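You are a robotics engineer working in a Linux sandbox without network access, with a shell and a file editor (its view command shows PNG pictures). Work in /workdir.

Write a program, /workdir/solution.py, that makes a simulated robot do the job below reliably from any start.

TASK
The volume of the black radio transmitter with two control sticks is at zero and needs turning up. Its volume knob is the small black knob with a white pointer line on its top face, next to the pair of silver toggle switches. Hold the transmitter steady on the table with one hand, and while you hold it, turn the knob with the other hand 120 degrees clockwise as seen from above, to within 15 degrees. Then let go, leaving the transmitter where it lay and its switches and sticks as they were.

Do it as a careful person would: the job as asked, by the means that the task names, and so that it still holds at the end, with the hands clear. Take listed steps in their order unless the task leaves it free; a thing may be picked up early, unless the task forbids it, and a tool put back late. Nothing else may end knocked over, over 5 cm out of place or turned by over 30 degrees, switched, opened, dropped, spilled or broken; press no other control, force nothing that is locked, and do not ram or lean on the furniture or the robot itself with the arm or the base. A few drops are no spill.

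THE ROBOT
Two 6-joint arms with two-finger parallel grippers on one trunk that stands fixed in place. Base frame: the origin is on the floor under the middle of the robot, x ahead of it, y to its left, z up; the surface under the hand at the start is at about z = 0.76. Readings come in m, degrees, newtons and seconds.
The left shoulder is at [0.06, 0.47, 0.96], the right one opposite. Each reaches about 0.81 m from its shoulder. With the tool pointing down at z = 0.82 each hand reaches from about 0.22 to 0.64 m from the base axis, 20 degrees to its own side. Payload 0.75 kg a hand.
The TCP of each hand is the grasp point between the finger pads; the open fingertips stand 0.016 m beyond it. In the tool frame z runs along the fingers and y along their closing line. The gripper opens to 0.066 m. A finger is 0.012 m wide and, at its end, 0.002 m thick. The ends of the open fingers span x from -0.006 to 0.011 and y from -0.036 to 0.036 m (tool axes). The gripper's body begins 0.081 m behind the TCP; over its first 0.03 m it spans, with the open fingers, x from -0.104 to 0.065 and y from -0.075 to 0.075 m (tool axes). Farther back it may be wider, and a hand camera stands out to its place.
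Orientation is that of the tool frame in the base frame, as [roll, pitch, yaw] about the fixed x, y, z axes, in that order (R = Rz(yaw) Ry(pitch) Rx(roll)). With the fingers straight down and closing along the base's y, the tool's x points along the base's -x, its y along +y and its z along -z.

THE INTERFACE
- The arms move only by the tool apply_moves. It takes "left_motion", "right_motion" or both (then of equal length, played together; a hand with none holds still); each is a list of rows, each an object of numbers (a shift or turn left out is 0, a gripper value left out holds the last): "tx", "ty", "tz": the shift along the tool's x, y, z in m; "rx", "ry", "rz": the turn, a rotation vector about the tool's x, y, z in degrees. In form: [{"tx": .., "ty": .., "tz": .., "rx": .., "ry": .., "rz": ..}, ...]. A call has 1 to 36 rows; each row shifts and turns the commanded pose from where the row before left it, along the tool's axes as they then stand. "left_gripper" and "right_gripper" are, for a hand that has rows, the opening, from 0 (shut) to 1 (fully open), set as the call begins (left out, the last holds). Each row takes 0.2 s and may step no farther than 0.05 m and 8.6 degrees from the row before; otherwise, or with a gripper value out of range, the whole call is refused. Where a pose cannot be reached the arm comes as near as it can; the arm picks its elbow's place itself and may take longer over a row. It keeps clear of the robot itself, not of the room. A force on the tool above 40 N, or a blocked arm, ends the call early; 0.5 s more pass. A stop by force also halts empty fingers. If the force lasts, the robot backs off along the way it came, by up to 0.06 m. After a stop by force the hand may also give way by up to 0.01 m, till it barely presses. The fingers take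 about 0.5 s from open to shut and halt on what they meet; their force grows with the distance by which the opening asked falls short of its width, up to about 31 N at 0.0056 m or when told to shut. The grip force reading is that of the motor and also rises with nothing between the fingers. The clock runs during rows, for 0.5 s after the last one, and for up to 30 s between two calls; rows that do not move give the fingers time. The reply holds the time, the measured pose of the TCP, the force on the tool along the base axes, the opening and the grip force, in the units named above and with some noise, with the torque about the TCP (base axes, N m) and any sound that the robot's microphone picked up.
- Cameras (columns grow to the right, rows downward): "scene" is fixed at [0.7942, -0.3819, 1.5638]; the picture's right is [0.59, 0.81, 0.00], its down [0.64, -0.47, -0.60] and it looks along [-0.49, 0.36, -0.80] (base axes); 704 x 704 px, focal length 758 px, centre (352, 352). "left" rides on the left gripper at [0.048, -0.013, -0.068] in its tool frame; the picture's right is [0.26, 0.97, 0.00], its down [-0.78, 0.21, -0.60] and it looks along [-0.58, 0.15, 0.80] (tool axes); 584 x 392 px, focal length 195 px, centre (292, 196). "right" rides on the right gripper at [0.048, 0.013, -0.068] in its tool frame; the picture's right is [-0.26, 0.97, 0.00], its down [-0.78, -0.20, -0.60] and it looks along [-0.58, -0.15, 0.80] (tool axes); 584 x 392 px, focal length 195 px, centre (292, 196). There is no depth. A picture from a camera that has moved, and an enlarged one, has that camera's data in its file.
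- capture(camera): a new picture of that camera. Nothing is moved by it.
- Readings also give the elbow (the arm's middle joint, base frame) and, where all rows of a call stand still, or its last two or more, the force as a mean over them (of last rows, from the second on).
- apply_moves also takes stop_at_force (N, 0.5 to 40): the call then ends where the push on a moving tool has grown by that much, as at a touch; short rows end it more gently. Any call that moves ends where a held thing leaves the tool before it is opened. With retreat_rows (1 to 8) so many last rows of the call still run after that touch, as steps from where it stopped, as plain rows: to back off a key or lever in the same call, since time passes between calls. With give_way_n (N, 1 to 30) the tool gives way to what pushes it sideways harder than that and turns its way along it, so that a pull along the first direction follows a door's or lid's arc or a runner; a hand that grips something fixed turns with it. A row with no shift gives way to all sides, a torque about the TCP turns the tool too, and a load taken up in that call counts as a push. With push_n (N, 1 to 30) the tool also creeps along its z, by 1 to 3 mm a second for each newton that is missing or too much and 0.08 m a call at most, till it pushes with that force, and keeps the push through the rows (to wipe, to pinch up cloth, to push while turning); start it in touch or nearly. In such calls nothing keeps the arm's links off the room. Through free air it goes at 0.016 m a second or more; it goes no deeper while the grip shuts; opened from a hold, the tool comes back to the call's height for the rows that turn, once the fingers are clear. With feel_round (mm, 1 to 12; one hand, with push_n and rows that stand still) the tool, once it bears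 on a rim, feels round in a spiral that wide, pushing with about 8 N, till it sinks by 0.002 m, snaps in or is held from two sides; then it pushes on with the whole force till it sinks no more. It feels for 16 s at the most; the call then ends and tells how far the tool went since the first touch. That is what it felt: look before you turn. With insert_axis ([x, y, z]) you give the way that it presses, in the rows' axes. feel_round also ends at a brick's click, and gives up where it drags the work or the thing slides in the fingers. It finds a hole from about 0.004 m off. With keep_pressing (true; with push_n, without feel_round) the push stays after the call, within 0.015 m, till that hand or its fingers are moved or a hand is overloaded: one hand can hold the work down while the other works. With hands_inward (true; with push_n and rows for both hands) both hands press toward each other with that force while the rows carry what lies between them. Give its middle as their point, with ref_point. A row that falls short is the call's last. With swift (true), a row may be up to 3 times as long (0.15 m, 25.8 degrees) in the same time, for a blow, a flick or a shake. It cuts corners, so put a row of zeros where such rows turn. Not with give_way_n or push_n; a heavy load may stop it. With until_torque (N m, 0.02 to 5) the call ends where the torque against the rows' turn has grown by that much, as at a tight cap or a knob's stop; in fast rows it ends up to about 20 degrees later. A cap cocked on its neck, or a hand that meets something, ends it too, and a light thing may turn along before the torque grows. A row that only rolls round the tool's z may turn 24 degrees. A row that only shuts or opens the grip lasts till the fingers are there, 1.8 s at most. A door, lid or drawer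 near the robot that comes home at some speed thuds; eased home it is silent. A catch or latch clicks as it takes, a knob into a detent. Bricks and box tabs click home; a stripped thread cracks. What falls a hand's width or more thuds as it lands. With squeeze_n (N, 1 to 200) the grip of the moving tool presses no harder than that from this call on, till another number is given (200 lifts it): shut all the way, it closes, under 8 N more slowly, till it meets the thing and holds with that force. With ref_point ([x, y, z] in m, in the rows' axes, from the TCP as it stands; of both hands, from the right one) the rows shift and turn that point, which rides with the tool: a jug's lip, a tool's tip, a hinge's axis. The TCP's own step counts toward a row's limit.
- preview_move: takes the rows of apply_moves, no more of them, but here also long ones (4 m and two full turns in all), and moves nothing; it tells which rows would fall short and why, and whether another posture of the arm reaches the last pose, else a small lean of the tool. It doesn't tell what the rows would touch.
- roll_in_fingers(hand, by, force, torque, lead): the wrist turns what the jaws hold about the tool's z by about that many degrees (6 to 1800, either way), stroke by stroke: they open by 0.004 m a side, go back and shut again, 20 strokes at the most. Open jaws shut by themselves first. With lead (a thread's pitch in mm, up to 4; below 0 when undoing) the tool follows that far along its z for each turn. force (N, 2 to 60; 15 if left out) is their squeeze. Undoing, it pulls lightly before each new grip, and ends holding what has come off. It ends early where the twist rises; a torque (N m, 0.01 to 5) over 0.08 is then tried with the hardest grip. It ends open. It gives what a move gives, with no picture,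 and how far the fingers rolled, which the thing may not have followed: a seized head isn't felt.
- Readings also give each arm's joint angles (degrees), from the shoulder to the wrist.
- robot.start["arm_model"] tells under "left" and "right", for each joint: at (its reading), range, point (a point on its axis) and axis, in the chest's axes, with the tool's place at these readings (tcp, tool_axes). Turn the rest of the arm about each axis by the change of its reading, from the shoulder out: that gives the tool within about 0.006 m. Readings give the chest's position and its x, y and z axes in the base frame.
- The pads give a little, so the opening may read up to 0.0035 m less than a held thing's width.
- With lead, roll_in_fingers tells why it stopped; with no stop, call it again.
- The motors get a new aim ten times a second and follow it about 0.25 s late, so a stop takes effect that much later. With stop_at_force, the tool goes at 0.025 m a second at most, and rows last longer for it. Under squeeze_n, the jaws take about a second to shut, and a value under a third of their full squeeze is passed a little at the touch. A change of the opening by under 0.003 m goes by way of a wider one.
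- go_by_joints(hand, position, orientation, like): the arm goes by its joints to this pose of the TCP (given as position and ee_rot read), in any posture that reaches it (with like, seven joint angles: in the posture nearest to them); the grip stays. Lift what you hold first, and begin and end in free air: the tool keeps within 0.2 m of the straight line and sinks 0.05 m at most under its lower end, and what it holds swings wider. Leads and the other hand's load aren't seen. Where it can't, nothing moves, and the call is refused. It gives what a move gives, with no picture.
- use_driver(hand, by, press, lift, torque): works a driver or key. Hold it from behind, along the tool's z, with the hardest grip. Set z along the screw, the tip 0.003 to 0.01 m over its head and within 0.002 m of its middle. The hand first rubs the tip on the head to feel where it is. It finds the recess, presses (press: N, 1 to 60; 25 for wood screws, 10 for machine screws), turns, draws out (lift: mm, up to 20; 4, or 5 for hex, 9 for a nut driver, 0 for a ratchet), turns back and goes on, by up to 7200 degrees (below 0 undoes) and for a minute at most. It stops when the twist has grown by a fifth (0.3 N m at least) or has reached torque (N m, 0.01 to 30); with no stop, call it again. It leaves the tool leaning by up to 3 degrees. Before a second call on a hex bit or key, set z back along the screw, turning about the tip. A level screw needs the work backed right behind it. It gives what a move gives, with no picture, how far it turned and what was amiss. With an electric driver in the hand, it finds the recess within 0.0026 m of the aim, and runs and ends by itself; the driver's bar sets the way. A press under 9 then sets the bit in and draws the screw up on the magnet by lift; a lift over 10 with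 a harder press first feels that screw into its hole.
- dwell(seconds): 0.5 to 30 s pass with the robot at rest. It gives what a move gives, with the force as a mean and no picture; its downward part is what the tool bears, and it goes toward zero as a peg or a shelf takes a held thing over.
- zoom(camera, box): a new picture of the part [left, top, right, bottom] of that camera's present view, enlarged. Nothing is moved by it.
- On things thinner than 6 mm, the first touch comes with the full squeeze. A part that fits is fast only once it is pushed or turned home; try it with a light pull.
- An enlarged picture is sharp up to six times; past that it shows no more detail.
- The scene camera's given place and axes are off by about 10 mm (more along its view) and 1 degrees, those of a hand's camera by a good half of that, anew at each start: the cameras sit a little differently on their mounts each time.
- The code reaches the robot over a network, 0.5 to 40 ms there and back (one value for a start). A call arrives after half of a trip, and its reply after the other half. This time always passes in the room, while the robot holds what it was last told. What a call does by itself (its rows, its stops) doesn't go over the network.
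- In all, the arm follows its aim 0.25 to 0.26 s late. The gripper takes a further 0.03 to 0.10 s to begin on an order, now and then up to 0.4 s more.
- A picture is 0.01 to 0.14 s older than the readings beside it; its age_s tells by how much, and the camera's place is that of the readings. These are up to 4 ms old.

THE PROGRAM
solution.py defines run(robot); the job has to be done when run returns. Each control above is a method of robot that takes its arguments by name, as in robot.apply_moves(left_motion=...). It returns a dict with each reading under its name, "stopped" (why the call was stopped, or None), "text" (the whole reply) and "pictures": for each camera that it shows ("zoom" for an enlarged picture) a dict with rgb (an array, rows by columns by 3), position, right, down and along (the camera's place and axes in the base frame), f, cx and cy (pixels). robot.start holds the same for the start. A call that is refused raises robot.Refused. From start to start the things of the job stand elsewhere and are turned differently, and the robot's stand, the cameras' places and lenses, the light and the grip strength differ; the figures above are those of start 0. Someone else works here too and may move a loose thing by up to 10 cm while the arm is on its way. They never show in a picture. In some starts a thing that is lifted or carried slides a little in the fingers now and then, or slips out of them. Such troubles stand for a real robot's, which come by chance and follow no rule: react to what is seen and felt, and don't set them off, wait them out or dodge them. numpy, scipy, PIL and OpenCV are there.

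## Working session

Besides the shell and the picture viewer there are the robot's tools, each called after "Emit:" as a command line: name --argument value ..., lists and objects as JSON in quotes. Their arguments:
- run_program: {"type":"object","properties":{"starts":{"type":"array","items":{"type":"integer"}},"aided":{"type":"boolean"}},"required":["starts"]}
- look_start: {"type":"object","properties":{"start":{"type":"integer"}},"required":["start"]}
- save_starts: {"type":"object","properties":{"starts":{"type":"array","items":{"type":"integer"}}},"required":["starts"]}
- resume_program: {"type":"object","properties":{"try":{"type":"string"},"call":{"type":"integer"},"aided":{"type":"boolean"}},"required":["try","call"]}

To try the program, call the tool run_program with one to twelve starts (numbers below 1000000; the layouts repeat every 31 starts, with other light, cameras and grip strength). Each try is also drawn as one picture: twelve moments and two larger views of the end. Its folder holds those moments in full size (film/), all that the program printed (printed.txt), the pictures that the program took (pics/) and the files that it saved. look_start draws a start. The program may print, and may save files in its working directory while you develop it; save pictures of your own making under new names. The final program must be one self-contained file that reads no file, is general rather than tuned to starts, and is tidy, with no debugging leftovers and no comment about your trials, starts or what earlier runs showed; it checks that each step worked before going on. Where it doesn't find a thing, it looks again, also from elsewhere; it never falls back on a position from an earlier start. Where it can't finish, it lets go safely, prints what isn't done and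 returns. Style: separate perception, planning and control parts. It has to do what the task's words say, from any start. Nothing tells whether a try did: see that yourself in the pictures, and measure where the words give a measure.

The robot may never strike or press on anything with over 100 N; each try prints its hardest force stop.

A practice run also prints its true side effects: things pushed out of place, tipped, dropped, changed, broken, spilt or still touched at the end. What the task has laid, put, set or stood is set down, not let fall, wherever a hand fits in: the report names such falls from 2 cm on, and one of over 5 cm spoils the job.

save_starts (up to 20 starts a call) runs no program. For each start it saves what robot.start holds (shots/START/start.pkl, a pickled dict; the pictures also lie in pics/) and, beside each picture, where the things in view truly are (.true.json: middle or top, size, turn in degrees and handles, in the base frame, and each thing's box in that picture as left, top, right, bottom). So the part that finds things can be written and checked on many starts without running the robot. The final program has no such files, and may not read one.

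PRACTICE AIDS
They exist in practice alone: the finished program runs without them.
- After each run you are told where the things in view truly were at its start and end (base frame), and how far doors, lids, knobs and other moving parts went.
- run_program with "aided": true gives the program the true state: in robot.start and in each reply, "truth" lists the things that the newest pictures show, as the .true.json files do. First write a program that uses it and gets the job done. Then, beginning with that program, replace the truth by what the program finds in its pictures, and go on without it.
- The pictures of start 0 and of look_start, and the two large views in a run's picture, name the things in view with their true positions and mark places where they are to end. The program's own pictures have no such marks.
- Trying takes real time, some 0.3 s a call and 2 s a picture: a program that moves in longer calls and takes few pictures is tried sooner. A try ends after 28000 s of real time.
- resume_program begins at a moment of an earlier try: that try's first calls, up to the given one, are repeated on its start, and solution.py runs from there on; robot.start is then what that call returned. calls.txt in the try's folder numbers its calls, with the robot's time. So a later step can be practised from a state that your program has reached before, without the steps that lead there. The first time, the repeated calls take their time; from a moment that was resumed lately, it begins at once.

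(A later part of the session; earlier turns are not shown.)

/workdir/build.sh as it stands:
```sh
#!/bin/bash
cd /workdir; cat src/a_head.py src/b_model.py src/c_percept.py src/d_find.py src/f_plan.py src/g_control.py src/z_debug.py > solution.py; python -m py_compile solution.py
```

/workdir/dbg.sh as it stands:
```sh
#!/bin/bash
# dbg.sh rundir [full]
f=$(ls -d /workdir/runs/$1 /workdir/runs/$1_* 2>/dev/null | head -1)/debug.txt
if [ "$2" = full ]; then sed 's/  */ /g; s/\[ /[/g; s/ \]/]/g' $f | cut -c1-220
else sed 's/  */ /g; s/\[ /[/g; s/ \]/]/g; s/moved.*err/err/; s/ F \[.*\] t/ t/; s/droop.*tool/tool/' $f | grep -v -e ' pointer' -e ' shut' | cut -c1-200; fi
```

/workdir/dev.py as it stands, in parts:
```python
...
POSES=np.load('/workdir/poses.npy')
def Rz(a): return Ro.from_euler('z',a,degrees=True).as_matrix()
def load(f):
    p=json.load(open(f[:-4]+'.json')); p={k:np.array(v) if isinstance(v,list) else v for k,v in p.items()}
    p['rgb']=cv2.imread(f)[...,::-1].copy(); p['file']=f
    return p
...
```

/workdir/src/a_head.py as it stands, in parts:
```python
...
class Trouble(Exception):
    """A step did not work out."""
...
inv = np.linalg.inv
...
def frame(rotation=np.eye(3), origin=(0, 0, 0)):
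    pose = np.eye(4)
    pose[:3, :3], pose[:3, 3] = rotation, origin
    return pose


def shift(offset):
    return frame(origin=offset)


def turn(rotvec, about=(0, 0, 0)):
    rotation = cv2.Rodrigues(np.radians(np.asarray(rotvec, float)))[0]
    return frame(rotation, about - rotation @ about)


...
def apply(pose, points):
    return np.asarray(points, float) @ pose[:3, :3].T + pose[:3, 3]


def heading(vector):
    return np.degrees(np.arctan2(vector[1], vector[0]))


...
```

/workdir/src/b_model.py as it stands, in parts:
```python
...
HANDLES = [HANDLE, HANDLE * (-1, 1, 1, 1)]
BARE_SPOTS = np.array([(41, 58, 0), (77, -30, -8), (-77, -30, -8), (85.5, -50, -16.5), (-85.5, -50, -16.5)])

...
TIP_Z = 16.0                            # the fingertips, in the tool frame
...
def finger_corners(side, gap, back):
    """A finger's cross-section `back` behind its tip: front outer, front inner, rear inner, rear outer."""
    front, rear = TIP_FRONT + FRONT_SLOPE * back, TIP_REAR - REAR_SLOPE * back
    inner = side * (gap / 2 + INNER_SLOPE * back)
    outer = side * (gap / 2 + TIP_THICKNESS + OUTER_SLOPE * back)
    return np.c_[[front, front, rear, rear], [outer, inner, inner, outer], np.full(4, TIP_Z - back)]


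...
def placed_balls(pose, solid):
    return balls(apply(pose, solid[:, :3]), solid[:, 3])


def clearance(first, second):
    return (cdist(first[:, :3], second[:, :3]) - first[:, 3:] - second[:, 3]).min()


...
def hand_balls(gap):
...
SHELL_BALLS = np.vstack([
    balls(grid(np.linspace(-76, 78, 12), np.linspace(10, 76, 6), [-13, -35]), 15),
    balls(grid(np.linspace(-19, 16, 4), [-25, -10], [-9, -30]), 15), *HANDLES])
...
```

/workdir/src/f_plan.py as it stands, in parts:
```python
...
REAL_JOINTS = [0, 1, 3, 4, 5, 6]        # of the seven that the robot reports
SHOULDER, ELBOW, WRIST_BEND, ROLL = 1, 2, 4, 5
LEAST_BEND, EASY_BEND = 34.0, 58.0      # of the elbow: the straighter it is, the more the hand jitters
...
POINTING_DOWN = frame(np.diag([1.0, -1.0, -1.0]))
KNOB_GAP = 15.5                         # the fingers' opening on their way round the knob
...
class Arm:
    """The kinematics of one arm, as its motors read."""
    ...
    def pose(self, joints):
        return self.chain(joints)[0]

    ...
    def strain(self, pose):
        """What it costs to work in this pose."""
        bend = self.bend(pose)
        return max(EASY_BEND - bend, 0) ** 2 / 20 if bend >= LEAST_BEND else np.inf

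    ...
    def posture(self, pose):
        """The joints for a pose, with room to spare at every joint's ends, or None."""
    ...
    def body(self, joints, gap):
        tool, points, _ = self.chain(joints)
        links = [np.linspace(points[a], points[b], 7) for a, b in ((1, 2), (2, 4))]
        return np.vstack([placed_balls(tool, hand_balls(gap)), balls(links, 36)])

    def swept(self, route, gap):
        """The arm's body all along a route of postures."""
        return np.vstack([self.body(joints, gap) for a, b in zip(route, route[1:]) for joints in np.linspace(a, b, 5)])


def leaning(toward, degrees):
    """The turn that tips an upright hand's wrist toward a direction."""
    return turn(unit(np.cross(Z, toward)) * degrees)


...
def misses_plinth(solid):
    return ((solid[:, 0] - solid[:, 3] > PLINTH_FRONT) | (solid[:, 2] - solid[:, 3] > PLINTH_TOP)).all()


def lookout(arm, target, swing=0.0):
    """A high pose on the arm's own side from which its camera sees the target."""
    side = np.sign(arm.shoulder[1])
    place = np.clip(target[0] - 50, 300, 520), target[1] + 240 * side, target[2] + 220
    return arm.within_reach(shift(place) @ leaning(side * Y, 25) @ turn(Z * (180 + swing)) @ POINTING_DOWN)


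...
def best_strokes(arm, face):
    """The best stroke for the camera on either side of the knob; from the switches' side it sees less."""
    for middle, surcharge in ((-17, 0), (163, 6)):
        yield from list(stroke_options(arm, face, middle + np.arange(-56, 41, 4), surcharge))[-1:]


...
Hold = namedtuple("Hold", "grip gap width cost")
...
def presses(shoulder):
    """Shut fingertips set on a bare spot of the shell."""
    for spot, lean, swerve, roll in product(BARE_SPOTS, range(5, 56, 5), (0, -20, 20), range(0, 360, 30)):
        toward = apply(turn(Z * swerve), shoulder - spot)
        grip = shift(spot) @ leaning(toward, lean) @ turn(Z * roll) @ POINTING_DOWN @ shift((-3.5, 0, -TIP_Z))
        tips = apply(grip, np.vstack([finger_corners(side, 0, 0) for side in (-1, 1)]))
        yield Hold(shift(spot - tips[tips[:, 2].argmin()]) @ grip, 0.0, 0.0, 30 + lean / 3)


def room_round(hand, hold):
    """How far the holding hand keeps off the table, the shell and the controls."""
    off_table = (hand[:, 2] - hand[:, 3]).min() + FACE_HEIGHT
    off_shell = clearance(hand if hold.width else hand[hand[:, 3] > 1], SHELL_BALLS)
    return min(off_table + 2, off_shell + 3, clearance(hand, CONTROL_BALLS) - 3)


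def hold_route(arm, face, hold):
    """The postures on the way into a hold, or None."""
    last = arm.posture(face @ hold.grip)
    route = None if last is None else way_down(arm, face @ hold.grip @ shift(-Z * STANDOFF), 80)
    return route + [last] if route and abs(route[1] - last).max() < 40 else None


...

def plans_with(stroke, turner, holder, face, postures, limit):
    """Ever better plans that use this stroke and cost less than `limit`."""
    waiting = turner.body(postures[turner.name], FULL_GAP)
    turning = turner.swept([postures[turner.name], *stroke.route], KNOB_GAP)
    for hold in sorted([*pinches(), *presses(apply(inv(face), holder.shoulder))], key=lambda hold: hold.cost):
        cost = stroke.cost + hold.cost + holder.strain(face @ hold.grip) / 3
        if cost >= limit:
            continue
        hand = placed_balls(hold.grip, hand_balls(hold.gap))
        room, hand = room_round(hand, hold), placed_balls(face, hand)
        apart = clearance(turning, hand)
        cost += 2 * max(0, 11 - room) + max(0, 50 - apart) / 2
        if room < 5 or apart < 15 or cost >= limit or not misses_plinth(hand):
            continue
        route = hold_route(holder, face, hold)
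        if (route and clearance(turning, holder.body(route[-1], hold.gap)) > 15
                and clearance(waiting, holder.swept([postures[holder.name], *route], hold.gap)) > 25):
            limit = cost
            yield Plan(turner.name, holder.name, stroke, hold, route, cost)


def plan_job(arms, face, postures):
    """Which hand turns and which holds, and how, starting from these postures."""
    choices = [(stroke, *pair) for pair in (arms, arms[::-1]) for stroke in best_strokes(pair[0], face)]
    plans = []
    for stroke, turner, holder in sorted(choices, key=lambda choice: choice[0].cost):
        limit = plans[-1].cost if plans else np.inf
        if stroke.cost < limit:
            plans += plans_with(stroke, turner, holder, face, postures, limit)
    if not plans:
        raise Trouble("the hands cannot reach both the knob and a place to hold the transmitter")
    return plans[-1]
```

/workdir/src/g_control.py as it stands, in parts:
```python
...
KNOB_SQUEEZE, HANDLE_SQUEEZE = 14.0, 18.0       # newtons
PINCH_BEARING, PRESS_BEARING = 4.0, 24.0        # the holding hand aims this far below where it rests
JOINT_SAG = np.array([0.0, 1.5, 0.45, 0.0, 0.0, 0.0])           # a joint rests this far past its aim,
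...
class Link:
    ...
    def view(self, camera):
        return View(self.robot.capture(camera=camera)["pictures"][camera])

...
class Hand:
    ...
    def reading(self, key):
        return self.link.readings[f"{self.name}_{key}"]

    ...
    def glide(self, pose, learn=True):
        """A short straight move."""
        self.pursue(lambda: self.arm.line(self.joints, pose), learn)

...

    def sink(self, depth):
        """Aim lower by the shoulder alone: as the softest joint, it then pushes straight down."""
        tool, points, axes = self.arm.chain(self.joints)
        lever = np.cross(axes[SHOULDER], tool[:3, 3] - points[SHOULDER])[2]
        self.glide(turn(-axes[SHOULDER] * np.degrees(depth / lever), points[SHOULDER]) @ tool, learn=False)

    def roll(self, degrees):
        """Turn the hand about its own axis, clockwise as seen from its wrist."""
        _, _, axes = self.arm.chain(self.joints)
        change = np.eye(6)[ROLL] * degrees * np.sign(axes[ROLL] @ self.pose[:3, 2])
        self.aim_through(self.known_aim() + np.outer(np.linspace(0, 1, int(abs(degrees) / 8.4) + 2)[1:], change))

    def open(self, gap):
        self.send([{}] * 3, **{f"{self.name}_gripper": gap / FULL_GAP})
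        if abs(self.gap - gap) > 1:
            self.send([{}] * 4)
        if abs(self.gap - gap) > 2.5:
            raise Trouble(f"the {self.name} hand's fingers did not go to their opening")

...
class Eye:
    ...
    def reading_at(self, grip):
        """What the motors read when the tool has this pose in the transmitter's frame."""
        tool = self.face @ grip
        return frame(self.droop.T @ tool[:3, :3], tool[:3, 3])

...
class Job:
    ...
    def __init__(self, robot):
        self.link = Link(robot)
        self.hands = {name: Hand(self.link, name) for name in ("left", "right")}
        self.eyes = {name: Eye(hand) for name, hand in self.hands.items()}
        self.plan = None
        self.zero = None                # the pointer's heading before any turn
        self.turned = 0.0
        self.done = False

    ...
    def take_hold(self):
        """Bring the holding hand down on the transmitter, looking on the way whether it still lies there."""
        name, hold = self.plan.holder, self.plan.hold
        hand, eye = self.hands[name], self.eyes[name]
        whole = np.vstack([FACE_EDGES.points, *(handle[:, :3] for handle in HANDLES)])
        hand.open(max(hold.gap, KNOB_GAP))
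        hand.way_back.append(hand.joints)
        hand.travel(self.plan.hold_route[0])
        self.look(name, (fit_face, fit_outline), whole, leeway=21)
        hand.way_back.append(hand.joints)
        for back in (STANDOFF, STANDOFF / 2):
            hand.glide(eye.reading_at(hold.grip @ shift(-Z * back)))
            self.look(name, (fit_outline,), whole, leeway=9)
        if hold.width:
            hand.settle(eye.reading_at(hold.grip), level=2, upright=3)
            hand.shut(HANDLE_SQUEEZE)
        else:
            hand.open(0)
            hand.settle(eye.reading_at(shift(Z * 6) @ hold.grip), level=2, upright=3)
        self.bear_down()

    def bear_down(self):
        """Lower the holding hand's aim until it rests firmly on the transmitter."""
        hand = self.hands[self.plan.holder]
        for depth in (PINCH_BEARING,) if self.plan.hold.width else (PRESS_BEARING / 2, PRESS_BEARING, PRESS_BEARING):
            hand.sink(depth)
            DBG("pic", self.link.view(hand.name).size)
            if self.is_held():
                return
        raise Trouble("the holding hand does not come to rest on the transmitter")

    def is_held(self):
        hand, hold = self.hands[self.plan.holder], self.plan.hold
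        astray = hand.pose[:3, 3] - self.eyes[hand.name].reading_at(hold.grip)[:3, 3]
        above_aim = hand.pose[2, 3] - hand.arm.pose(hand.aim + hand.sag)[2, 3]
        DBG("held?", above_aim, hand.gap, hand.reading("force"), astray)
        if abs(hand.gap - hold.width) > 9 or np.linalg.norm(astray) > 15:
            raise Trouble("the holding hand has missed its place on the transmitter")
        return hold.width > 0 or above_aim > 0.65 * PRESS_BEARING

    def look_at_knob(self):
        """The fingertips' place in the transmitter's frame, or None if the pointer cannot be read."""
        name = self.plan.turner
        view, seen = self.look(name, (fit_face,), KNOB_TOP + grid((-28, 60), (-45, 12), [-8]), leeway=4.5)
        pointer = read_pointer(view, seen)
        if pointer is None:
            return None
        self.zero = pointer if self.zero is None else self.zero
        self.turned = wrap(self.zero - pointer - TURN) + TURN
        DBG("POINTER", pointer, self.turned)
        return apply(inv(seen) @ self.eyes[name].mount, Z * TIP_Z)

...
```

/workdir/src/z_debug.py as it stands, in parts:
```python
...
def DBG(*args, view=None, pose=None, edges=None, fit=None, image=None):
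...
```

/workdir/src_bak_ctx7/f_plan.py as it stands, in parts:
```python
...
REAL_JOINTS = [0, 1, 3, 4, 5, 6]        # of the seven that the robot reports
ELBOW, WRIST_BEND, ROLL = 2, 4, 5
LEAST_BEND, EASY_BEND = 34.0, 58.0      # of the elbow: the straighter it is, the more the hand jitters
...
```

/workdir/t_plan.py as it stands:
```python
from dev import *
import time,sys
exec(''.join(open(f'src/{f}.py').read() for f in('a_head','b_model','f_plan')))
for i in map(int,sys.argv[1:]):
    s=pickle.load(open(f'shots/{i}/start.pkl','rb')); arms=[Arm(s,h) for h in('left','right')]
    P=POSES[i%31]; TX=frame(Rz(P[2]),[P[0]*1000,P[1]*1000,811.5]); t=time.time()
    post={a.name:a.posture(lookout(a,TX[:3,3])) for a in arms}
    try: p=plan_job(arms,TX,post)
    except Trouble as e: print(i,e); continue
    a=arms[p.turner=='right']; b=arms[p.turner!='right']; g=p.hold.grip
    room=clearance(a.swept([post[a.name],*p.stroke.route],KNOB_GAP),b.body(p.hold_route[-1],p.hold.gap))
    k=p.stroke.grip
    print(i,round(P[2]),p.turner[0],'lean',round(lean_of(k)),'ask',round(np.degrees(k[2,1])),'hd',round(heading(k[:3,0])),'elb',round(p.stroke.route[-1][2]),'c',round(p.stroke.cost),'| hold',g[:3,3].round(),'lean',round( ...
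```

View /tmp/m1.png

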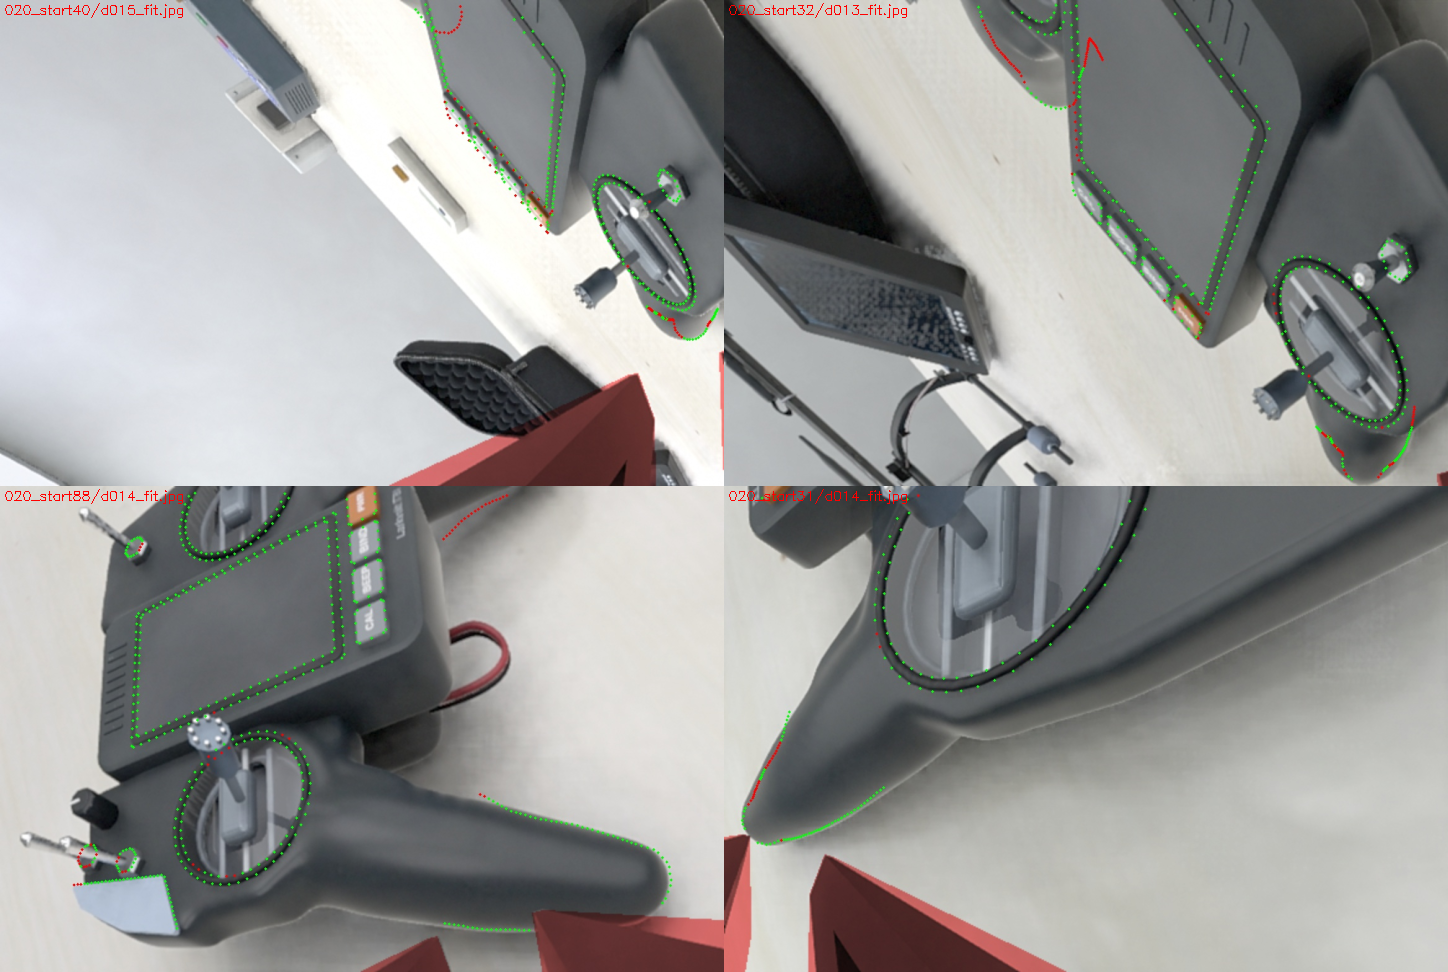

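```bash
cd /workdir; cat > t_hold.py <<'E'
from dev import *
import time,sys
exec(''.join(open(f'src/{f}.py').read() for f in('a_head','b_model','f_plan')))
SPOTS=np.array([(10,66,4.4),(22,66,4.4),(24,50,4.4),(36,62,0),(41,58,0),(44,52,0),(34,45,0),(68,-6,-1),(77,-30,-8),(85.5,-50,-16.5),(90,-70,-25.5)],float)
for i in map(int,sys.argv[1:]):
    s=pickle.load(open(f'shots/{i}/start.pkl','rb')); arms=[Arm(s,h) for h in('left','right')]
    P=POSES[i%31]; face=frame(Rz(P[2]),[P[0]*1000,P[1]*1000,811.5])
    post={a.name:a.posture(lookout(a,face[:3,3])) for a in arms}
    turner,holder=arms
    for stroke in best_strokes(turner,face):
        print(i,'stroke',round(stroke.cost),round(heading(stroke.grip[:3,0])))
        turning=turner.swept([post[turner.name],*stroke.route],KNOB_GAP)
        sh=apply(inv(face),holder.shoulder)
        for spot in SPOTS:
            c=[]
            for lean,sw,roll in product(range(20,76,5),range(-60,61,15),range(0,360,15)):
                toward=apply(turn(Z*sw),sh-spot)
                grip=shift(spot)@leaning(toward,lean)@turn(Z*roll)@POINTING_DOWN@shift((-3.5,0,-TIP_Z))
                tips=apply(grip,np.vstack([finger_corners(side,0,0) for side in(-1,1)]))
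                hold=Hold(shift(spot-tips[tips[:,2].argmin()])@grip,0.,0.,30+lean/3)
                cost=hold.cost+holder.strain(face@hold.grip)/3
                if cost>200: continue
                hand=placed_balls(hold.grip,hand_balls(0.)); 
                if not misses_plinth(placed_balls(face,hand)): continue
                room=room_round(hand,hold)
                if room<1: continue
                apart=clearance(turning,placed_balls(face,hand))
                if apart<8: continue
                c.append((cost+2*max(0,11-room)+max(0,50-apart)/2,lean,sw,roll,room,apart,hold))
            for e in sorted(c,key=lambda e:e[0])[:60]:
                r=hold_route(holder,face,e[-1])
                if r and clearance(turning,holder.body(r[-1],0.))>8:
                    print('  ',spot,np.round(e[:-1]),'joints',r[-1].round(),flush=True); break
E
python t_hold.py 1 > /tmp/h1.txt & python t_hold.py 9 > /tmp/h9.txt; wait; cat /tmp/h1.txt /tmp/h9.txt
```

```text
1 stroke 1 -17
   [10.  66.   4.4] [69. 75. 15.  0. 16. 22.] joints [ 58.  52.  85. 143.  37. -91.]
   [22.  66.   4.4] [65. 75. 15.  0. 14. 30.] joints [ 58.  51.  87. 143.  38. -91.]
   [24.  50.   4.4] [75. 75. 30. 90. 15.  9.] joints [  55.   56.   75.  114.   44. -144.]
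   [36. 62.  0.] [ 77.  75.  45. 210.   9.  14.] joints [ 51.  62.  65.  95.  58. 122.]
   [41. 58.  0.] [79. 70. 15. 75.  3. 33.] joints [  61.   49.   88.  140.   32. -161.]
   [44. 52.  0.] [ 81.  75.  15. 330.   2.  32.] joints [ 61.  52.  89. 146.  39. -61.]
   [34. 45.  0.] [85. 75. 30. 90.  6. 12.] joints [  56.   56.   76.  114.   45. -144.]
1 stroke 10 163
   [10.  66.   4.4] [72. 75. 15. 15. 18. 16.] joints [  58.   52.   85.  143.   37. -106.]
   [22.  66.   4.4] [68. 75. 15.  0. 14. 25.] joints [ 58.  51.  87. 143.  38. -91.]
   [24.  50.   4.4] [82. 75. 15.  0.  7. 14.] joints [ 60.  53.  84. 142.  37. -88.]
   [36. 62.  0.] [ 78.  75.  45. 210.   9.  11.] joints [ 51.  62.  65.  95.  58. 122.]
   [41. 58.  0.] [ 89.  75.  45. 210.   4.  10.] joints [ 51.  62.  65.  95.  58. 122.]
   [44. 52.  0.] [ 85.  75.  15. 330.   2.  24.] joints [ 61.  52.  89. 146.  39. -61.]
   [34. 45.  0.] [88. 75. 30. 15.  5.  8.] joints [ 55.  58.  74. 113.  45. -68.]
9 stroke 1 -17
   [10.  66.   4.4] [ 70.  60. -45. 345.  16.  13.] joints [ 73.  63.  50. -69.  52. 158.]
   [22.  66.   4.4] [ 67.  65. -30.  75.  15.  19.] joints [ 71.  56.  66. -91.  36. 100.]
   [24.  50.   4.4] [ 72.  75. -15.  90.  13.  16.] joints [  67.   57.   73. -138.   31.  136.]
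   [36. 62.  0.] [ 80.  60. -30.  75.   5.  14.] joints [ 72.  57.  62. -78.  34.  87.]
   [41. 58.  0.] [ 86.  55. -30. 255.   2.   8.] joints [  71.   58.   58.  -65.   35. -105.]
   [34. 45.  0.] [ 83.  75. -15.  90.   5.  20.] joints [  68.   58.   71. -137.   31.  136.]
9 stroke 23 147
   [10.  66.   4.4] [ 71.  65. -30.  90.  15.  10.] joints [ 70.  57.  66. -91.  36.  83.]
   [22.  66.   4.4] [ 69.  75. -15.  30.  16.  22.] joints [  66.   54.   80. -142.   34. -159.]
   [24.  50.   4.4] [ 75.  75. -15.  15.  12.  11.] joints [  66.   57.   74. -140.   31. -147.]
   [36. 62.  0.] [76. 75. 15. 45. 12.  8.] joints [ 55.  56.  76. 139.  33. -86.]
   [41. 58.  0.] [ 90.  60. -30.  75.   1.  10.] joints [ 72.  58.  60. -77.  34.  86.]
   [34. 45.  0.] [ 86.  75. -15.  90.   5.  13.] joints [  68.   58.   71. -137.   31.  136.]
```

```bash
cd /workdir; cat > solution.py <<'E'
def run(robot):
    r = robot.dwell(seconds=1)
    print(r["right_force"])
    robot.capture(camera="scene"); robot.capture(camera="left")
E
```

```text
(no output)
```

Emit:
resume_program --try "020_start32" --call 23

```text
start 32: the program ran to its end; ended at 42 s after 3 calls; force stops 0; side effects: transmitter was pushed out of place; transmitter is still touched; picture: runs/021_start32/film.png
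truly, at the start (base frame, m): radio transmitter middle [0.336, 0.206, 0.786], turned -164.0 degrees; transmitter volume knob middle [0.4, 0.144, 0.815], turned to 0.0 degrees (shut 0.0, open 240.0); transmitter bind button middle [0.325, 0.227, 0.816], slid to -0.0 (shut 0.0, open 0.001); transmitter power button middle [0.311, 0.223, 0.816], slid to -0.0 (shut 0.0, open 0.001); transmitter beeper button middle [0.338, 0.23, 0.816], slid to -0.0 (shut 0.0, open 0.001); transmitter calibrate button middle [0.351, 0.234, 0.816], slid to -0.0 (shut 0.0, open 0.001); pitch stick middle [0.285, 0.165, 0.83], turned to 0.0 degrees (shut 0.0, open 25.0); throttle stick middle [0.397, 0.206, 0.828], turned to -25.0 degrees (shut -25.0, open 25.0); roll gimbal middle [0.285, 0.165, 0.811], turned to -0.0 degrees (shut 0.0, open 25.0); yaw gimbal middle [0.399, 0.197, 0.811], turned to 0.0 degrees (shut 0.0, open 25.0); transmitter backlight switch middle [0.3, 0.122, 0.82], turned to -22.0 degrees (shut -22.0, open 22.0)
truly, at the end (base frame, m): radio transmitter middle [0.333, 0.203, 0.805], turned -166.0 degrees; transmitter volume knob middle [0.387, 0.132, 0.833], turned to 0.0 degrees (shut 0.0, open 240.0); transmitter backlight switch middle [0.292, 0.115, 0.801], turned to -22.0 degrees (shut -22.0, open 22.0); pitch stick middle [0.273, 0.153, 0.817], turned to 0.0 degrees (shut 0.0, open 25.0); roll gimbal middle [0.279, 0.159, 0.801], turned to 0.1 degrees (shut 0.0, open 25.0); transmitter power button middle [0.3, 0.212, 0.83], slid to -0.0 (shut 0.0, open 0.001); transmitter bind button middle [0.312, 0.215, 0.835], slid to -0.0 (shut 0.0, open 0.001); transmitter beeper button middle [0.324, 0.218, 0.84], slid to -0.0 (shut 0.0, open 0.001); transmitter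 calibrate button middle [0.337, 0.221, 0.845], slid to -0.0 (shut 0.0, open 0.001); transmitter arm switch middle [0.401, 0.127, 0.841], turned to -22.0 degrees (shut -22.0, open 22.0); yaw gimbal middle [0.386, 0.185, 0.845], turned to 0.1 degrees (shut 0.0, open 25.0); throttle stick middle [0.378, 0.189, 0.861], turned to -25.0 degrees (shut -25.0, open 25.0); transmitter mode switch middle [0.402, 0.144, 0.847], turned to -22.0 degrees (shut -22.0, open 22.0); front right motor middle [0.255, 0.788, 0.97], turned to -0.0 degrees (shut 0.0, open 360.0); monitor power button middle [0.414, 0.73, 0.785], slid to -0.0 (shut 0.0, open 0.001); monitor source button middle [0.411, 0.743, 0.785], slid to -0.0 (shut 0.0, open 0.001)
truly, parts that move: transmitter volume knob turns from 0 (shut) to 240 (open) degrees: 0 at the start, 0 to 0 on the way, 0 at the end; transmitter bind button slides from 0 (shut) to 1 (open) mm: -0 at the start, -0 to -0 on the way, -0 at the end; transmitter power button slides from 0 (shut) to 1 (open) mm: -0 at the start, -0 to -0 on the way, -0 at the end; transmitter beeper button slides from 0 (shut) to 1 (open) mm: -0 at the start, -0 to -0 on the way, -0 at the end; transmitter calibrate button slides from 0 (shut) to 1 (open) mm: -0 at the start, -0 to -0 on the way, -0 at the end; pitch stick turns from 0 (shut) to 25 (open) degrees: 0 at the start, 0 to 0 on the way, 0 at the end; throttle stick turns from -25 (shut) to 25 (open) degrees: -25 at the start, -25 to -25 on the way, -25 at the end; roll gimbal turns from 0 (shut) to 25 (open) degrees: -0 at the start, -0 to 0.1 on the way, 0.1 at the end
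[-0.6, 0.7, 0.5]
```

```bash
cd /workdir; ./build.sh; cat > /tmp/ax.py <<'E'
import numpy as np
from scipy.spatial.transform import Rotation as R
a=np.array([[400,144,815],[300,122,820],[285,165,830],[285,165,811],[311,223,816],[325,227,816],[338,230,816],[351,234,816],[399,197,811],[397,206,828]],float)
b=np.array([[387,132,833],[292,115,801],[273,153,817],[279,159,801],[300,212,830],[312,215,835],[324,218,840],[337,221,845],[386,185,845],[378,189,861]],float)
Q=R.from_euler('z',-164,degrees=True); o=np.array([336,206,811.5])
a=Q.inv().apply(a-o); b=Q.inv().apply(b-o)
r,e=R.align_vectors(b-b.mean(0),a-a.mean(0)); t=b.mean(0)-r.apply(a.mean(0))
print(r.as_rotvec(degrees=True),e,t)
for y in(-78,-40,0,30,50,70):
    for z in (-51.5,):
        xs=np.arange(-100,120,1.); p=np.c_[xs,xs*0+y,xs*0+z]; dz=(r.apply(p)+t-p); i=abs(dz[:,2]).argmin(); print(y,xs[i],dz[i].round(1))
print('spot',r.apply([74,52,0])+t-[74,52,0])
E
python /tmp/ax.py
```

```text
[-11.32399581  21.97105801   0.03961801] 2.46846559849367 [13.23418346  6.668619   16.75355521]
-78 98.0 [-10.   -5.3  -0. ]
-40 78.0 [-10.   -5.3   0.1]
0 58.0 [-10.1  -5.3  -0.1]
30 42.0 [-10.1  -5.3   0.1]
50 32.0 [-10.1  -5.3   0. ]
70 22.0 [-10.2  -5.4  -0.1]
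spot [  5.90229045   2.95727896 -20.7106788 ]
```

View /workdir/runs/021_start32/film.png

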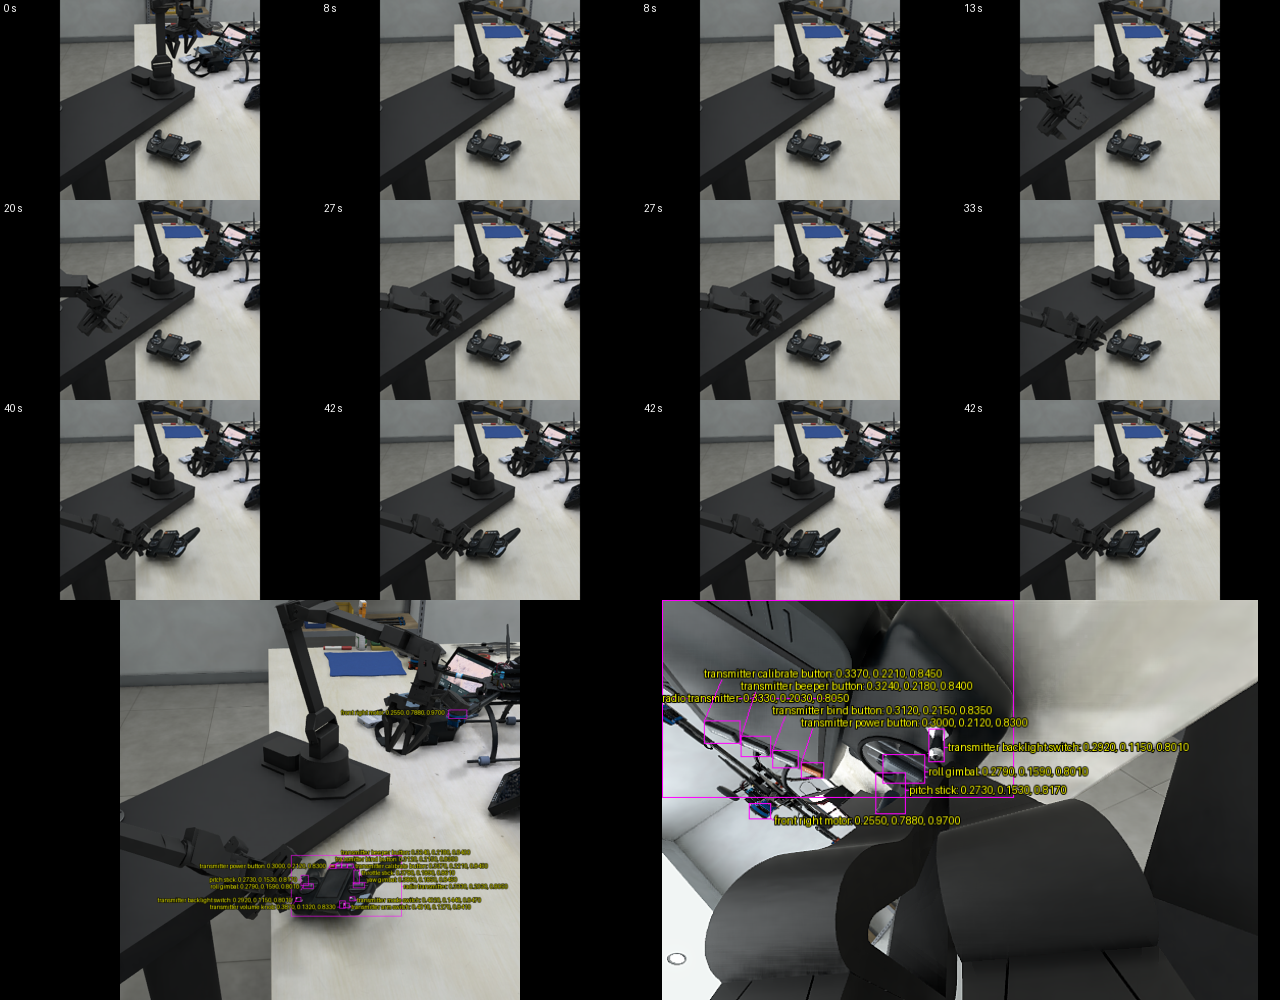

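```bash
cd /workdir; python - <<'E'
p='src/b_model.py'; s=open(p).read()
a=s.index("BARE_SPOTS"); b=s.index("\n",a)
s=s[:a]+"""# Spots without controls that lie over the transmitter's feet; pressed farther out, it would tip.
BARE_SPOTS = np.array([(20, 61, 4.5), (77, -30, -8), (-77, -30, -8), (85.5, -50, -16.5), (-85.5, -50, -16.5)])"""+s[b:]
open(p,'w').write(s)
p='src/f_plan.py'; s=open(p).read()
s=s.replace("SHOULDER, ELBOW, WRIST_BEND, ROLL = 1, 2, 4, 5","ELBOW, WRIST_BEND, ROLL = 2, 4, 5")
s=s.replace("product(BARE_SPOTS, range(5, 56, 5), (0, -20, 20), range(0, 360, 30))","product(BARE_SPOTS, range(15, 76, 5), (0, -15, 15, -30, 30), range(0, 360, 30))")
s=s.replace("""    off_shell = clearance(hand if hold.width else hand[hand[:, 3] > 1], SHELL_BALLS)
""","""    behind_tips = hand_balls(hold.gap)[:, 2] < TIP_Z - 30
    off_shell = clearance(hand if hold.width else hand[behind_tips], SHELL_BALLS)
""")
open(p,'w').write(s)
p='src/g_control.py'; s=open(p).read()
a=s.index("    def sink(self"); b=s.index("    def roll(self")
s=s[:a]+s[b:]
s=s.replace("            hand.sink(depth)\n","            hand.glide(shift(-Z * depth) @ hand.pose, learn=False)\n")
open(p,'w').write(s)
E
sed -i "s/'room',round(room)/'apart',round(room),'room',round(room_round(placed_balls(g,hand_balls(p.hold.gap)),p.hold)),'x',g[:3,0].round(1),p.hold_route[-1].round()/" t_plan.py
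python t_plan.py 0 1 9 & python t_plan.py 15 26 27; wait
```

```text
15 73 l lean 0 ask 0 hd -17 elb 106 c 1 | hold [-97. -58.  -5.] lean 50 w 0.0 c 47 elb 60 apart 49 room 36 x [ 0.  1. -0.] [50. 57. 60. 48. 21. 29.] 7
0 70 r lean 12 ask 6 hd -44 elb 57 c 28 | hold [ 87. -27.   7.] lean 45 w 0.0 c 46 elb 53 apart 55 room 11 x [-0.6  0.8 -0.3] [34. 58. 53. 29. 29. 24.] 11
26 68 l lean 0 ask 0 hd -17 elb 103 c 1 | hold [-98. -49.  -6.] lean 55 w 0.0 c 48 elb 58 apart 52 room 13 x [ 0.6 -0.   0.8] [ 50.  60.  58.  62.  18. 109.] 7
27 92 r lean 8 ask 7 hd -17 elb 48 c 25 | hold [ 87. -29.   7.] lean 40 w 0.0 c 43 elb 56 apart 53 room 17 x [-0.6  0.8 -0.2] [36. 55. 56.  1. 29. 68.] 9
1 -164 l lean 4 ask 1 hd -17 elb 90 c 1 | hold [20. 77. 13.] lean 75 w 0.0 c 66 elb 86 apart 27 room 13 x [ 0.9 -0.3 -0.4] [ 59.  52.  86. 143.  37. -90.] 14
9 148 l lean 4 ask 0 hd -17 elb 68 c 1 | hold [23. 74. 17.] lean 75 w 0.0 c 71 elb 77 apart 18 room 16 x [-0.2  0.3 -0.9] [  67.   55.   77. -140.   33.  138.] 12
```

```bash
cd /workdir; python - <<'E'
p='src/f_plan.py'; s=open(p).read()
s=s.replace('''    """Shut fingertips set on a bare spot of the shell."""
''','''    """Shut fingertips set on a bare spot of the shell."""
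    corners = np.vstack([finger_corners(side, 0, 0) for side in (-1, 1)])
''').replace("tips = apply(grip, np.vstack([finger_corners(side, 0, 0) for side in (-1, 1)]))","tips = apply(grip, corners)")
s=s.replace("def plans_with(stroke, turner, holder, face, postures, limit):","def plans_with(stroke, turner, holder, face, postures, poor_holds, limit):")
s=s.replace('''        cost = stroke.cost + hold.cost + holder.strain(face @ hold.grip) / 3
''','''        cost = stroke.cost + hold.cost + holder.strain(face @ hold.grip) / 3
        cost += 40 * sum(np.linalg.norm(hold.grip[:3, 3] - poor.grip[:3, 3]) < 15 for poor in poor_holds)
''')
s=s.replace('''def plan_job(arms, face, postures):
    """Which hand turns and which holds, and how, starting from these postures."""''','''def plan_job(arms, face, postures, poor_holds):
    """Which hand turns and which holds, and how, starting from these postures and shunning these holds."""''')
s=s.replace("plans_with(stroke, turner, holder, face, postures, limit)","plans_with(stroke, turner, holder, face, postures, poor_holds, limit)")
open(p,'w').write(s)
p='src/g_control.py'; s=open(p).read()
s=s.replace("4.0, 24.0  ","4.0, 22.0  ")
s=s.replace("face, postures)\n","face, postures, self.poor_holds)\n")
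s=s.replace("        self.plan = None\n","        self.plan = None\n        self.poor_holds = []\n")
s=s.replace("shift(Z * 6) @ hold.grip","shift(Z * 9) @ hold.grip")
a=s.index("    def bear_down(self):"); b=s.index("    def look_at_knob(self):")
s=s[:a]+'''    def bear_down(self):
        """Lower the holding hand's aim until it rests firmly on the transmitter."""
        hand, hold = self.hands[self.plan.holder], self.plan.hold
        for depth in (PINCH_BEARING,) if hold.width else (0.6 * PRESS_BEARING, PRESS_BEARING, PRESS_BEARING):
            if self.holder_in_place():
                hand.glide(shift(-Z * depth) @ hand.pose, learn=False)
                DBG("pic", self.link.view(hand.name).size)
            if self.is_held():
                return
        self.poor_holds.append(hold)
        raise Trouble("the holding hand gets no firm hold of the transmitter")

    def holder_in_place(self):
        hand, hold = self.hands[self.plan.holder], self.plan.hold
        astray = hand.pose[:3, 3] - self.eyes[hand.name].reading_at(hold.grip)[:3, 3]
        DBG("in place?", hand.gap, astray)
        return abs(hand.gap - hold.width) < 9 and np.hypot(*astray[:2]) < 18 and astray[2] > -12

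    def is_held(self):
        hand = self.hands[self.plan.holder]
        above_aim = hand.pose[2, 3] - hand.arm.pose(hand.aim + hand.sag)[2, 3]
        DBG("held?", above_aim, hand.reading("force"))
        return self.holder_in_place() and (self.plan.hold.width > 0 or above_aim > 0.65 * PRESS_BEARING)

'''+s[b:]
open(p,'w').write(s)
E
sed -i 's/plan_job(arms,TX,post)/plan_job(arms,TX,post,[])/' t_plan.py; ./build.sh
```

```text
(no output)
```

Emit:
run_program --starts '[40,32]'

```text
start 40: the program ran to its end; ended at 177 s after 67 calls; force stops 0; side effects: none; picture: runs/022_start40/film.png
truly, at the start (base frame, m): radio transmitter middle [0.451, 0.18, 0.786], turned 148.0 degrees; transmitter volume knob middle [0.448, 0.091, 0.815], turned to 0.0 degrees (shut 0.0, open 240.0); pitch stick middle [0.387, 0.19, 0.83], turned to 0.0 degrees (shut 0.0, open 25.0); transmitter backlight switch middle [0.364, 0.151, 0.82], turned to -22.0 degrees (shut -22.0, open 22.0); roll gimbal middle [0.387, 0.19, 0.811], turned to -0.0 degrees (shut 0.0, open 25.0); transmitter power button middle [0.448, 0.209, 0.816], slid to -0.0 (shut 0.0, open 0.001); transmitter bind button middle [0.459, 0.202, 0.816], slid to -0.0 (shut 0.0, open 0.001); transmitter beeper button middle [0.471, 0.195, 0.816], slid to -0.0 (shut 0.0, open 0.001); transmitter arm switch middle [0.456, 0.077, 0.82], turned to -22.0 degrees (shut -22.0, open 22.0); transmitter calibrate button middle [0.483, 0.187, 0.816], slid to -0.0 (shut 0.0, open 0.001); transmitter mode switch middle [0.47, 0.087, 0.82], turned to -22.0 degrees (shut -22.0, open 22.0); throttle stick middle [0.492, 0.135, 0.828], turned to -25.0 degrees (shut -25.0, open 25.0); yaw gimbal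 middle [0.487, 0.127, 0.811], turned to 0.0 degrees (shut 0.0, open 25.0)
truly, at the end (base frame, m): radio transmitter middle [0.451, 0.18, 0.786], turned 148.0 degrees; transmitter volume knob middle [0.448, 0.091, 0.815], turned to 0.0 degrees (shut 0.0, open 240.0); transmitter arm switch middle [0.456, 0.077, 0.82], turned to -22.0 degrees (shut -22.0, open 22.0); transmitter mode switch middle [0.47, 0.087, 0.82], turned to -22.0 degrees (shut -22.0, open 22.0); throttle stick middle [0.492, 0.135, 0.828], turned to -25.0 degrees (shut -25.0, open 25.0); yaw gimbal middle [0.487, 0.127, 0.811], turned to 0.0 degrees (shut 0.0, open 25.0); transmitter backlight switch middle [0.364, 0.151, 0.82], turned to -22.0 degrees (shut -22.0, open 22.0); transmitter power button middle [0.448, 0.209, 0.816], slid to -0.0 (shut 0.0, open 0.001); pitch stick middle [0.387, 0.19, 0.83], turned to 0.0 degrees (shut 0.0, open 25.0); transmitter bind button middle [0.459, 0.202, 0.816], slid to -0.0 (shut 0.0, open 0.001); transmitter beeper button middle [0.471, 0.195, 0.816], slid to -0.0 (shut 0.0, open 0.001); roll gimbal middle [0.387, 0.19, 0.811], turned to -0.0 degrees (shut 0.0, open 25.0); transmitter calibrate button middle [0.483, 0.187, 0.816], slid to -0.0 (shut 0.0, open 0.001)
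truly, parts that move: transmitter volume knob turns from 0 (shut) to 240 (open) degrees: 0 at the start, 0 to 0 on the way, 0 at the end; pitch stick turns from 0 (shut) to 25 (open) degrees: 0 at the start, 0 to 0 on the way, 0 at the end; transmitter backlight switch turns from -22 (shut) to 22 (open) degrees: -22 at the start, -22 to -22 on the way, -22 at the end; roll gimbal turns from 0 (shut) to 25 (open) degrees: -0 at the start, -0 to -0 on the way, -0 at the end; transmitter power button slides from 0 (shut) to 1 (open) mm: -0 at the start, -0 to -0 on the way, -0 at the end; transmitter bind button slides from 0 (shut) to 1 (open) mm: -0 at the start, -0 to -0 on the way, -0 at the end; transmitter beeper button slides from 0 (shut) to 1 (open) mm: -0 at the start, -0 to -0 on the way, -0 at the end; transmitter arm switch turns from -22 (shut) to 22 (open) degrees: -22 at the start, -22 to -22 on the way, -22 at the end
Breaking off: the right hand's camera does not see the transmitter where it was.
Breaking off: the right hand's camera does not see the transmitter where it was.
Breaking off: the right hand's camera does not see the transmitter where it was.
Breaking off: the right hand's camera does not see the transmitter where it was.
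Breaking off: the right hand's camera does not see the transmitter where it was.
Not done: the knob is turned about 0 of 120 degrees.

start 32: the program ran to its end; ended at 227 s after 89 calls; force stops 0; side effects: none; picture: runs/022_start32/film.png
truly, at the start (base frame, m): radio transmitter middle [0.336, 0.206, 0.786], turned -164.0 degrees; transmitter volume knob middle [0.4, 0.144, 0.815], turned to 0.0 degrees (shut 0.0, open 240.0); transmitter bind button middle [0.325, 0.227, 0.816], slid to -0.0 (shut 0.0, open 0.001); transmitter power button middle [0.311, 0.223, 0.816], slid to -0.0 (shut 0.0, open 0.001); transmitter beeper button middle [0.338, 0.23, 0.816], slid to -0.0 (shut 0.0, open 0.001); transmitter calibrate button middle [0.351, 0.234, 0.816], slid to -0.0 (shut 0.0, open 0.001); pitch stick middle [0.285, 0.165, 0.83], turned to 0.0 degrees (shut 0.0, open 25.0); throttle stick middle [0.397, 0.206, 0.828], turned to -25.0 degrees (shut -25.0, open 25.0); roll gimbal middle [0.285, 0.165, 0.811], turned to -0.0 degrees (shut 0.0, open 25.0); yaw gimbal middle [0.399, 0.197, 0.811], turned to 0.0 degrees (shut 0.0, open 25.0); transmitter backlight switch middle [0.3, 0.122, 0.82], turned to -22.0 degrees (shut -22.0, open 22.0)
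truly, at the end (base frame, m): radio transmitter middle [0.336, 0.206, 0.786], turned -164.0 degrees; transmitter volume knob middle [0.4, 0.144, 0.815], turned to 0.0 degrees (shut 0.0, open 240.0); transmitter backlight switch middle [0.3, 0.122, 0.82], turned to -22.0 degrees (shut -22.0, open 22.0); transmitter calibrate button middle [0.351, 0.234, 0.816], slid to -0.0 (shut 0.0, open 0.001); transmitter beeper button middle [0.338, 0.23, 0.816], slid to -0.0 (shut 0.0, open 0.001); transmitter bind button middle [0.325, 0.227, 0.816], slid to -0.0 (shut 0.0, open 0.001); transmitter power button middle [0.311, 0.223, 0.816], slid to -0.0 (shut 0.0, open 0.001); throttle stick middle [0.397, 0.206, 0.828], turned to -25.0 degrees (shut -25.0, open 25.0); pitch stick middle [0.285, 0.165, 0.83], turned to 0.0 degrees (shut 0.0, open 25.0); transmitter arm switch middle [0.416, 0.141, 0.82], turned to -22.0 degrees (shut -22.0, open 22.0); roll gimbal middle [0.285, 0.165, 0.811], turned to -0.0 degrees (shut 0.0, open 25.0); yaw gimbal middle [0.399, 0.197, 0.811], turned to 0.0 degrees (shut 0.0, open 25.0); transmitter mode switch middle [0.417, 0.158, 0.82], turned to -22.0 degrees (shut -22.0, open 22.0); front right motor middle [0.255, 0.788, 0.97], turned to -0.0 degrees (shut 0.0, open 360.0); monitor power button middle [0.414, 0.73, 0.785], slid to -0.0 (shut 0.0, open 0.001); monitor source button middle [0.411, 0.743, 0.785], slid to -0.0 (shut 0.0, open 0.001)
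truly, parts that move: transmitter volume knob turns from 0 (shut) to 240 (open) degrees: 0 at the start, 0 to 0 on the way, 0 at the end; transmitter bind button slides from 0 (shut) to 1 (open) mm: -0 at the start, -0 to -0 on the way, -0 at the end; transmitter power button slides from 0 (shut) to 1 (open) mm: -0 at the start, -0 to -0 on the way, -0 at the end; transmitter beeper button slides from 0 (shut) to 1 (open) mm: -0 at the start, -0 to -0 on the way, -0 at the end; transmitter calibrate button slides from 0 (shut) to 1 (open) mm: -0 at the start, -0 to -0 on the way, -0 at the end; pitch stick turns from 0 (shut) to 25 (open) degrees: 0 at the start, 0 to 0 on the way, 0 at the end; throttle stick turns from -25 (shut) to 25 (open) degrees: -25 at the start, -25 to -25 on the way, -25 at the end; roll gimbal turns from 0 (shut) to 25 (open) degrees: -0 at the start, -0 to -0 on the way, -0 at the end
Breaking off: the right hand's camera does not see the transmitter where it was.
Breaking off: the right hand's camera does not see the transmitter where it was.
Breaking off: the right hand's camera does not see the transmitter where it was.
Breaking off: the right hand's camera does not see the transmitter where it was.
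Breaking off: the right hand's camera does not see the transmitter where it was.
Not done: the knob is turned about 0 of 120 degrees.
```

```bash
cd /workdir; for s in 40 32; do ./dbg.sh 022_start$s full | grep -v -e pic | sed 's/sag.*err/err/' | sed -n 6,20p; ls runs/022_start$s/pics/*zoom.png | head -9 | tr '\n' ' '; echo; done
```

```text
6 fit 339 393 0.27
7 left face [448.29 180.69 808.29] 147.6 change [-1.71 -34.31 -3.21] droop [-2.98 0.11 0.] tool [167.16 -182.77 217.91]
8 fit 428 474 0.15
9 right face [454.46 179.48 810.61] 147.0 change [-4.54 -5.52 -0.89] droop [-0.66 -0.16 0.] tool [-86.65 222.18 194.97]
10 PLAN left lean 3.99999999999995 -17.01238853793924 [44.33 43.31 68.18 -0.02 64.56 -21.11] hold [22.88 73.95 16.8] 74.99999999999999 0.0 [66.81 55.56 76.95 -140.15 32.92 138.76]
11 right moved [26.29 7.3 32.6 -153.22 -39.6 93.81] miss [-0.11 -0.11 -0.42 -0.07 -0.53 0.09] err [0.59 1.76 2.63] F [3.4, 8.2, -1.0] t 36.2
12 fit 34 102 1.16
13 fit 52 403 1.16
14 TROUBLE the right hand's camera does not see the transmitter where it was
15 right moved [-26.18 -7.2 -32.18 153.29 40.13 -93.9] miss [0.13 0.08 -0.05 -0.02 0.06 -0.] err [-0.91 0.78 -0.53] F [6.8, 7.1, 1.3] t 43.9
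16 fit 397 504 0.6
17 fit 394 504 0.22
18 left face [449.37 180.68 809.28] 147.8 change [5.37 -1.32 -2.22] droop [-3.02 -0.04 0.] tool [167.96 -179.79 214.43]
19 fit 425 489 0.15
20 right face [454.9 179.15 810.94] 146.9 change [-4.1 -2.85 -0.56] droop [-0.7 -0.08 0.] tool [-86.34 226.44 195.74]
runs/022_start40/pics/002_zoom.png runs/022_start40/pics/004_zoom.png runs/022_start40/pics/009_zoom.png runs/022_start40/pics/011_zoom.png runs/022_start40/pics/013_zoom.png runs/022_start40/pics/016_zoom.png runs/022_start40/pics/021_zoom.png runs/022_start40/pics/022_zoom.png runs/022_start40/pics/030_zoom.png 
6 fit 373 433 0.24
7 right face [343.91 203.41 808.81] -165.6 change [-1.09 -2.59 -2.69] droop [-0.08 0.12 0.] tool [101.5 253.27 214.55]
8 PLAN left lean 3.99999999999995 -17.016238819453793 [44.42 32.15 89.05 -3.73 56.39 30.52] hold [20.41 76.61 13.64] 74.99999999999999 0.0 [58.1 52.72 84.58 142.75 37.19 -91.72]
9 right moved [2.27 20.74 17.55 119.44 -27.2 -134.35] miss [-0.06 -0.03 -0.56 -0.54 -0.3 0.55] err [1.6 1.51 2.61] F [2.4, 4.3, -3.1] t 36.0
10 fit 353 431 0.15
11 right face [337.56 202.32 805.43] -164.9 change [-6.34 -1.09 -3.37] droop [1.27 -1.43 0.] tool [38.81 135.86 117.49]
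12 right moved [1.82 10.4 1.54 12.58 6.54 -12.02] miss [-0.16 -0.17 -0.24 -0.57 -0.23 0.42] err [1.26 0.51 2.05] F [1.2, 1.1, -1.2] t 40.7
13 fit 303 517 1.04
14 TROUBLE the right hand's camera does not see the transmitter where it was
15 right moved [0. 0. 0. 0. 0. 0.] miss [0.02 -0.01 0.01 0.19 0.01 -0.2] err [0.23 0.02 0.18] F [0.2, 0.5, -2.9] t 42.2
16 right moved [-2.86 -6.63 11.29 -1.21 4.72 -1.76] miss [0.08 -0.36 -0.12 0.22 -0.22 -0.24] err [0.86 1.1 3.5] F [2.1, 2.6, 0.3] t 46.1
17 right moved [1.09 -3.2 -12.48 -11.3 -10.8 14.] miss [-0.01 -0.55 0.76 0.51 0.31 -0.4] err [-1.31 -2.31 1.95] F [-5.1, -9.4, 0.7] t 48.0
18 right moved [-2.19 -20.16 -17.75 -119.4 27.19 134.2] miss [0.1 -0.38 -0.01 -0.1 -0.01 0.1] err [-0.72 -0.04 3.12] F [1.6, 2.5, 0.6] t 53.4
19 fit 449 504 1.14
20 fit 358 504 0.2
runs/022_start32/pics/002_zoom.png runs/022_start32/pics/004_zoom.png runs/022_start32/pics/010_zoom.png runs/022_start32/pics/013_zoom.png runs/022_start32/pics/018_zoom.png runs/022_start32/pics/020_zoom.png runs/022_start32/pics/033_zoom.png runs/022_start32/pics/036_zoom.png runs/022_start32/pics/041_zoom.png 
```

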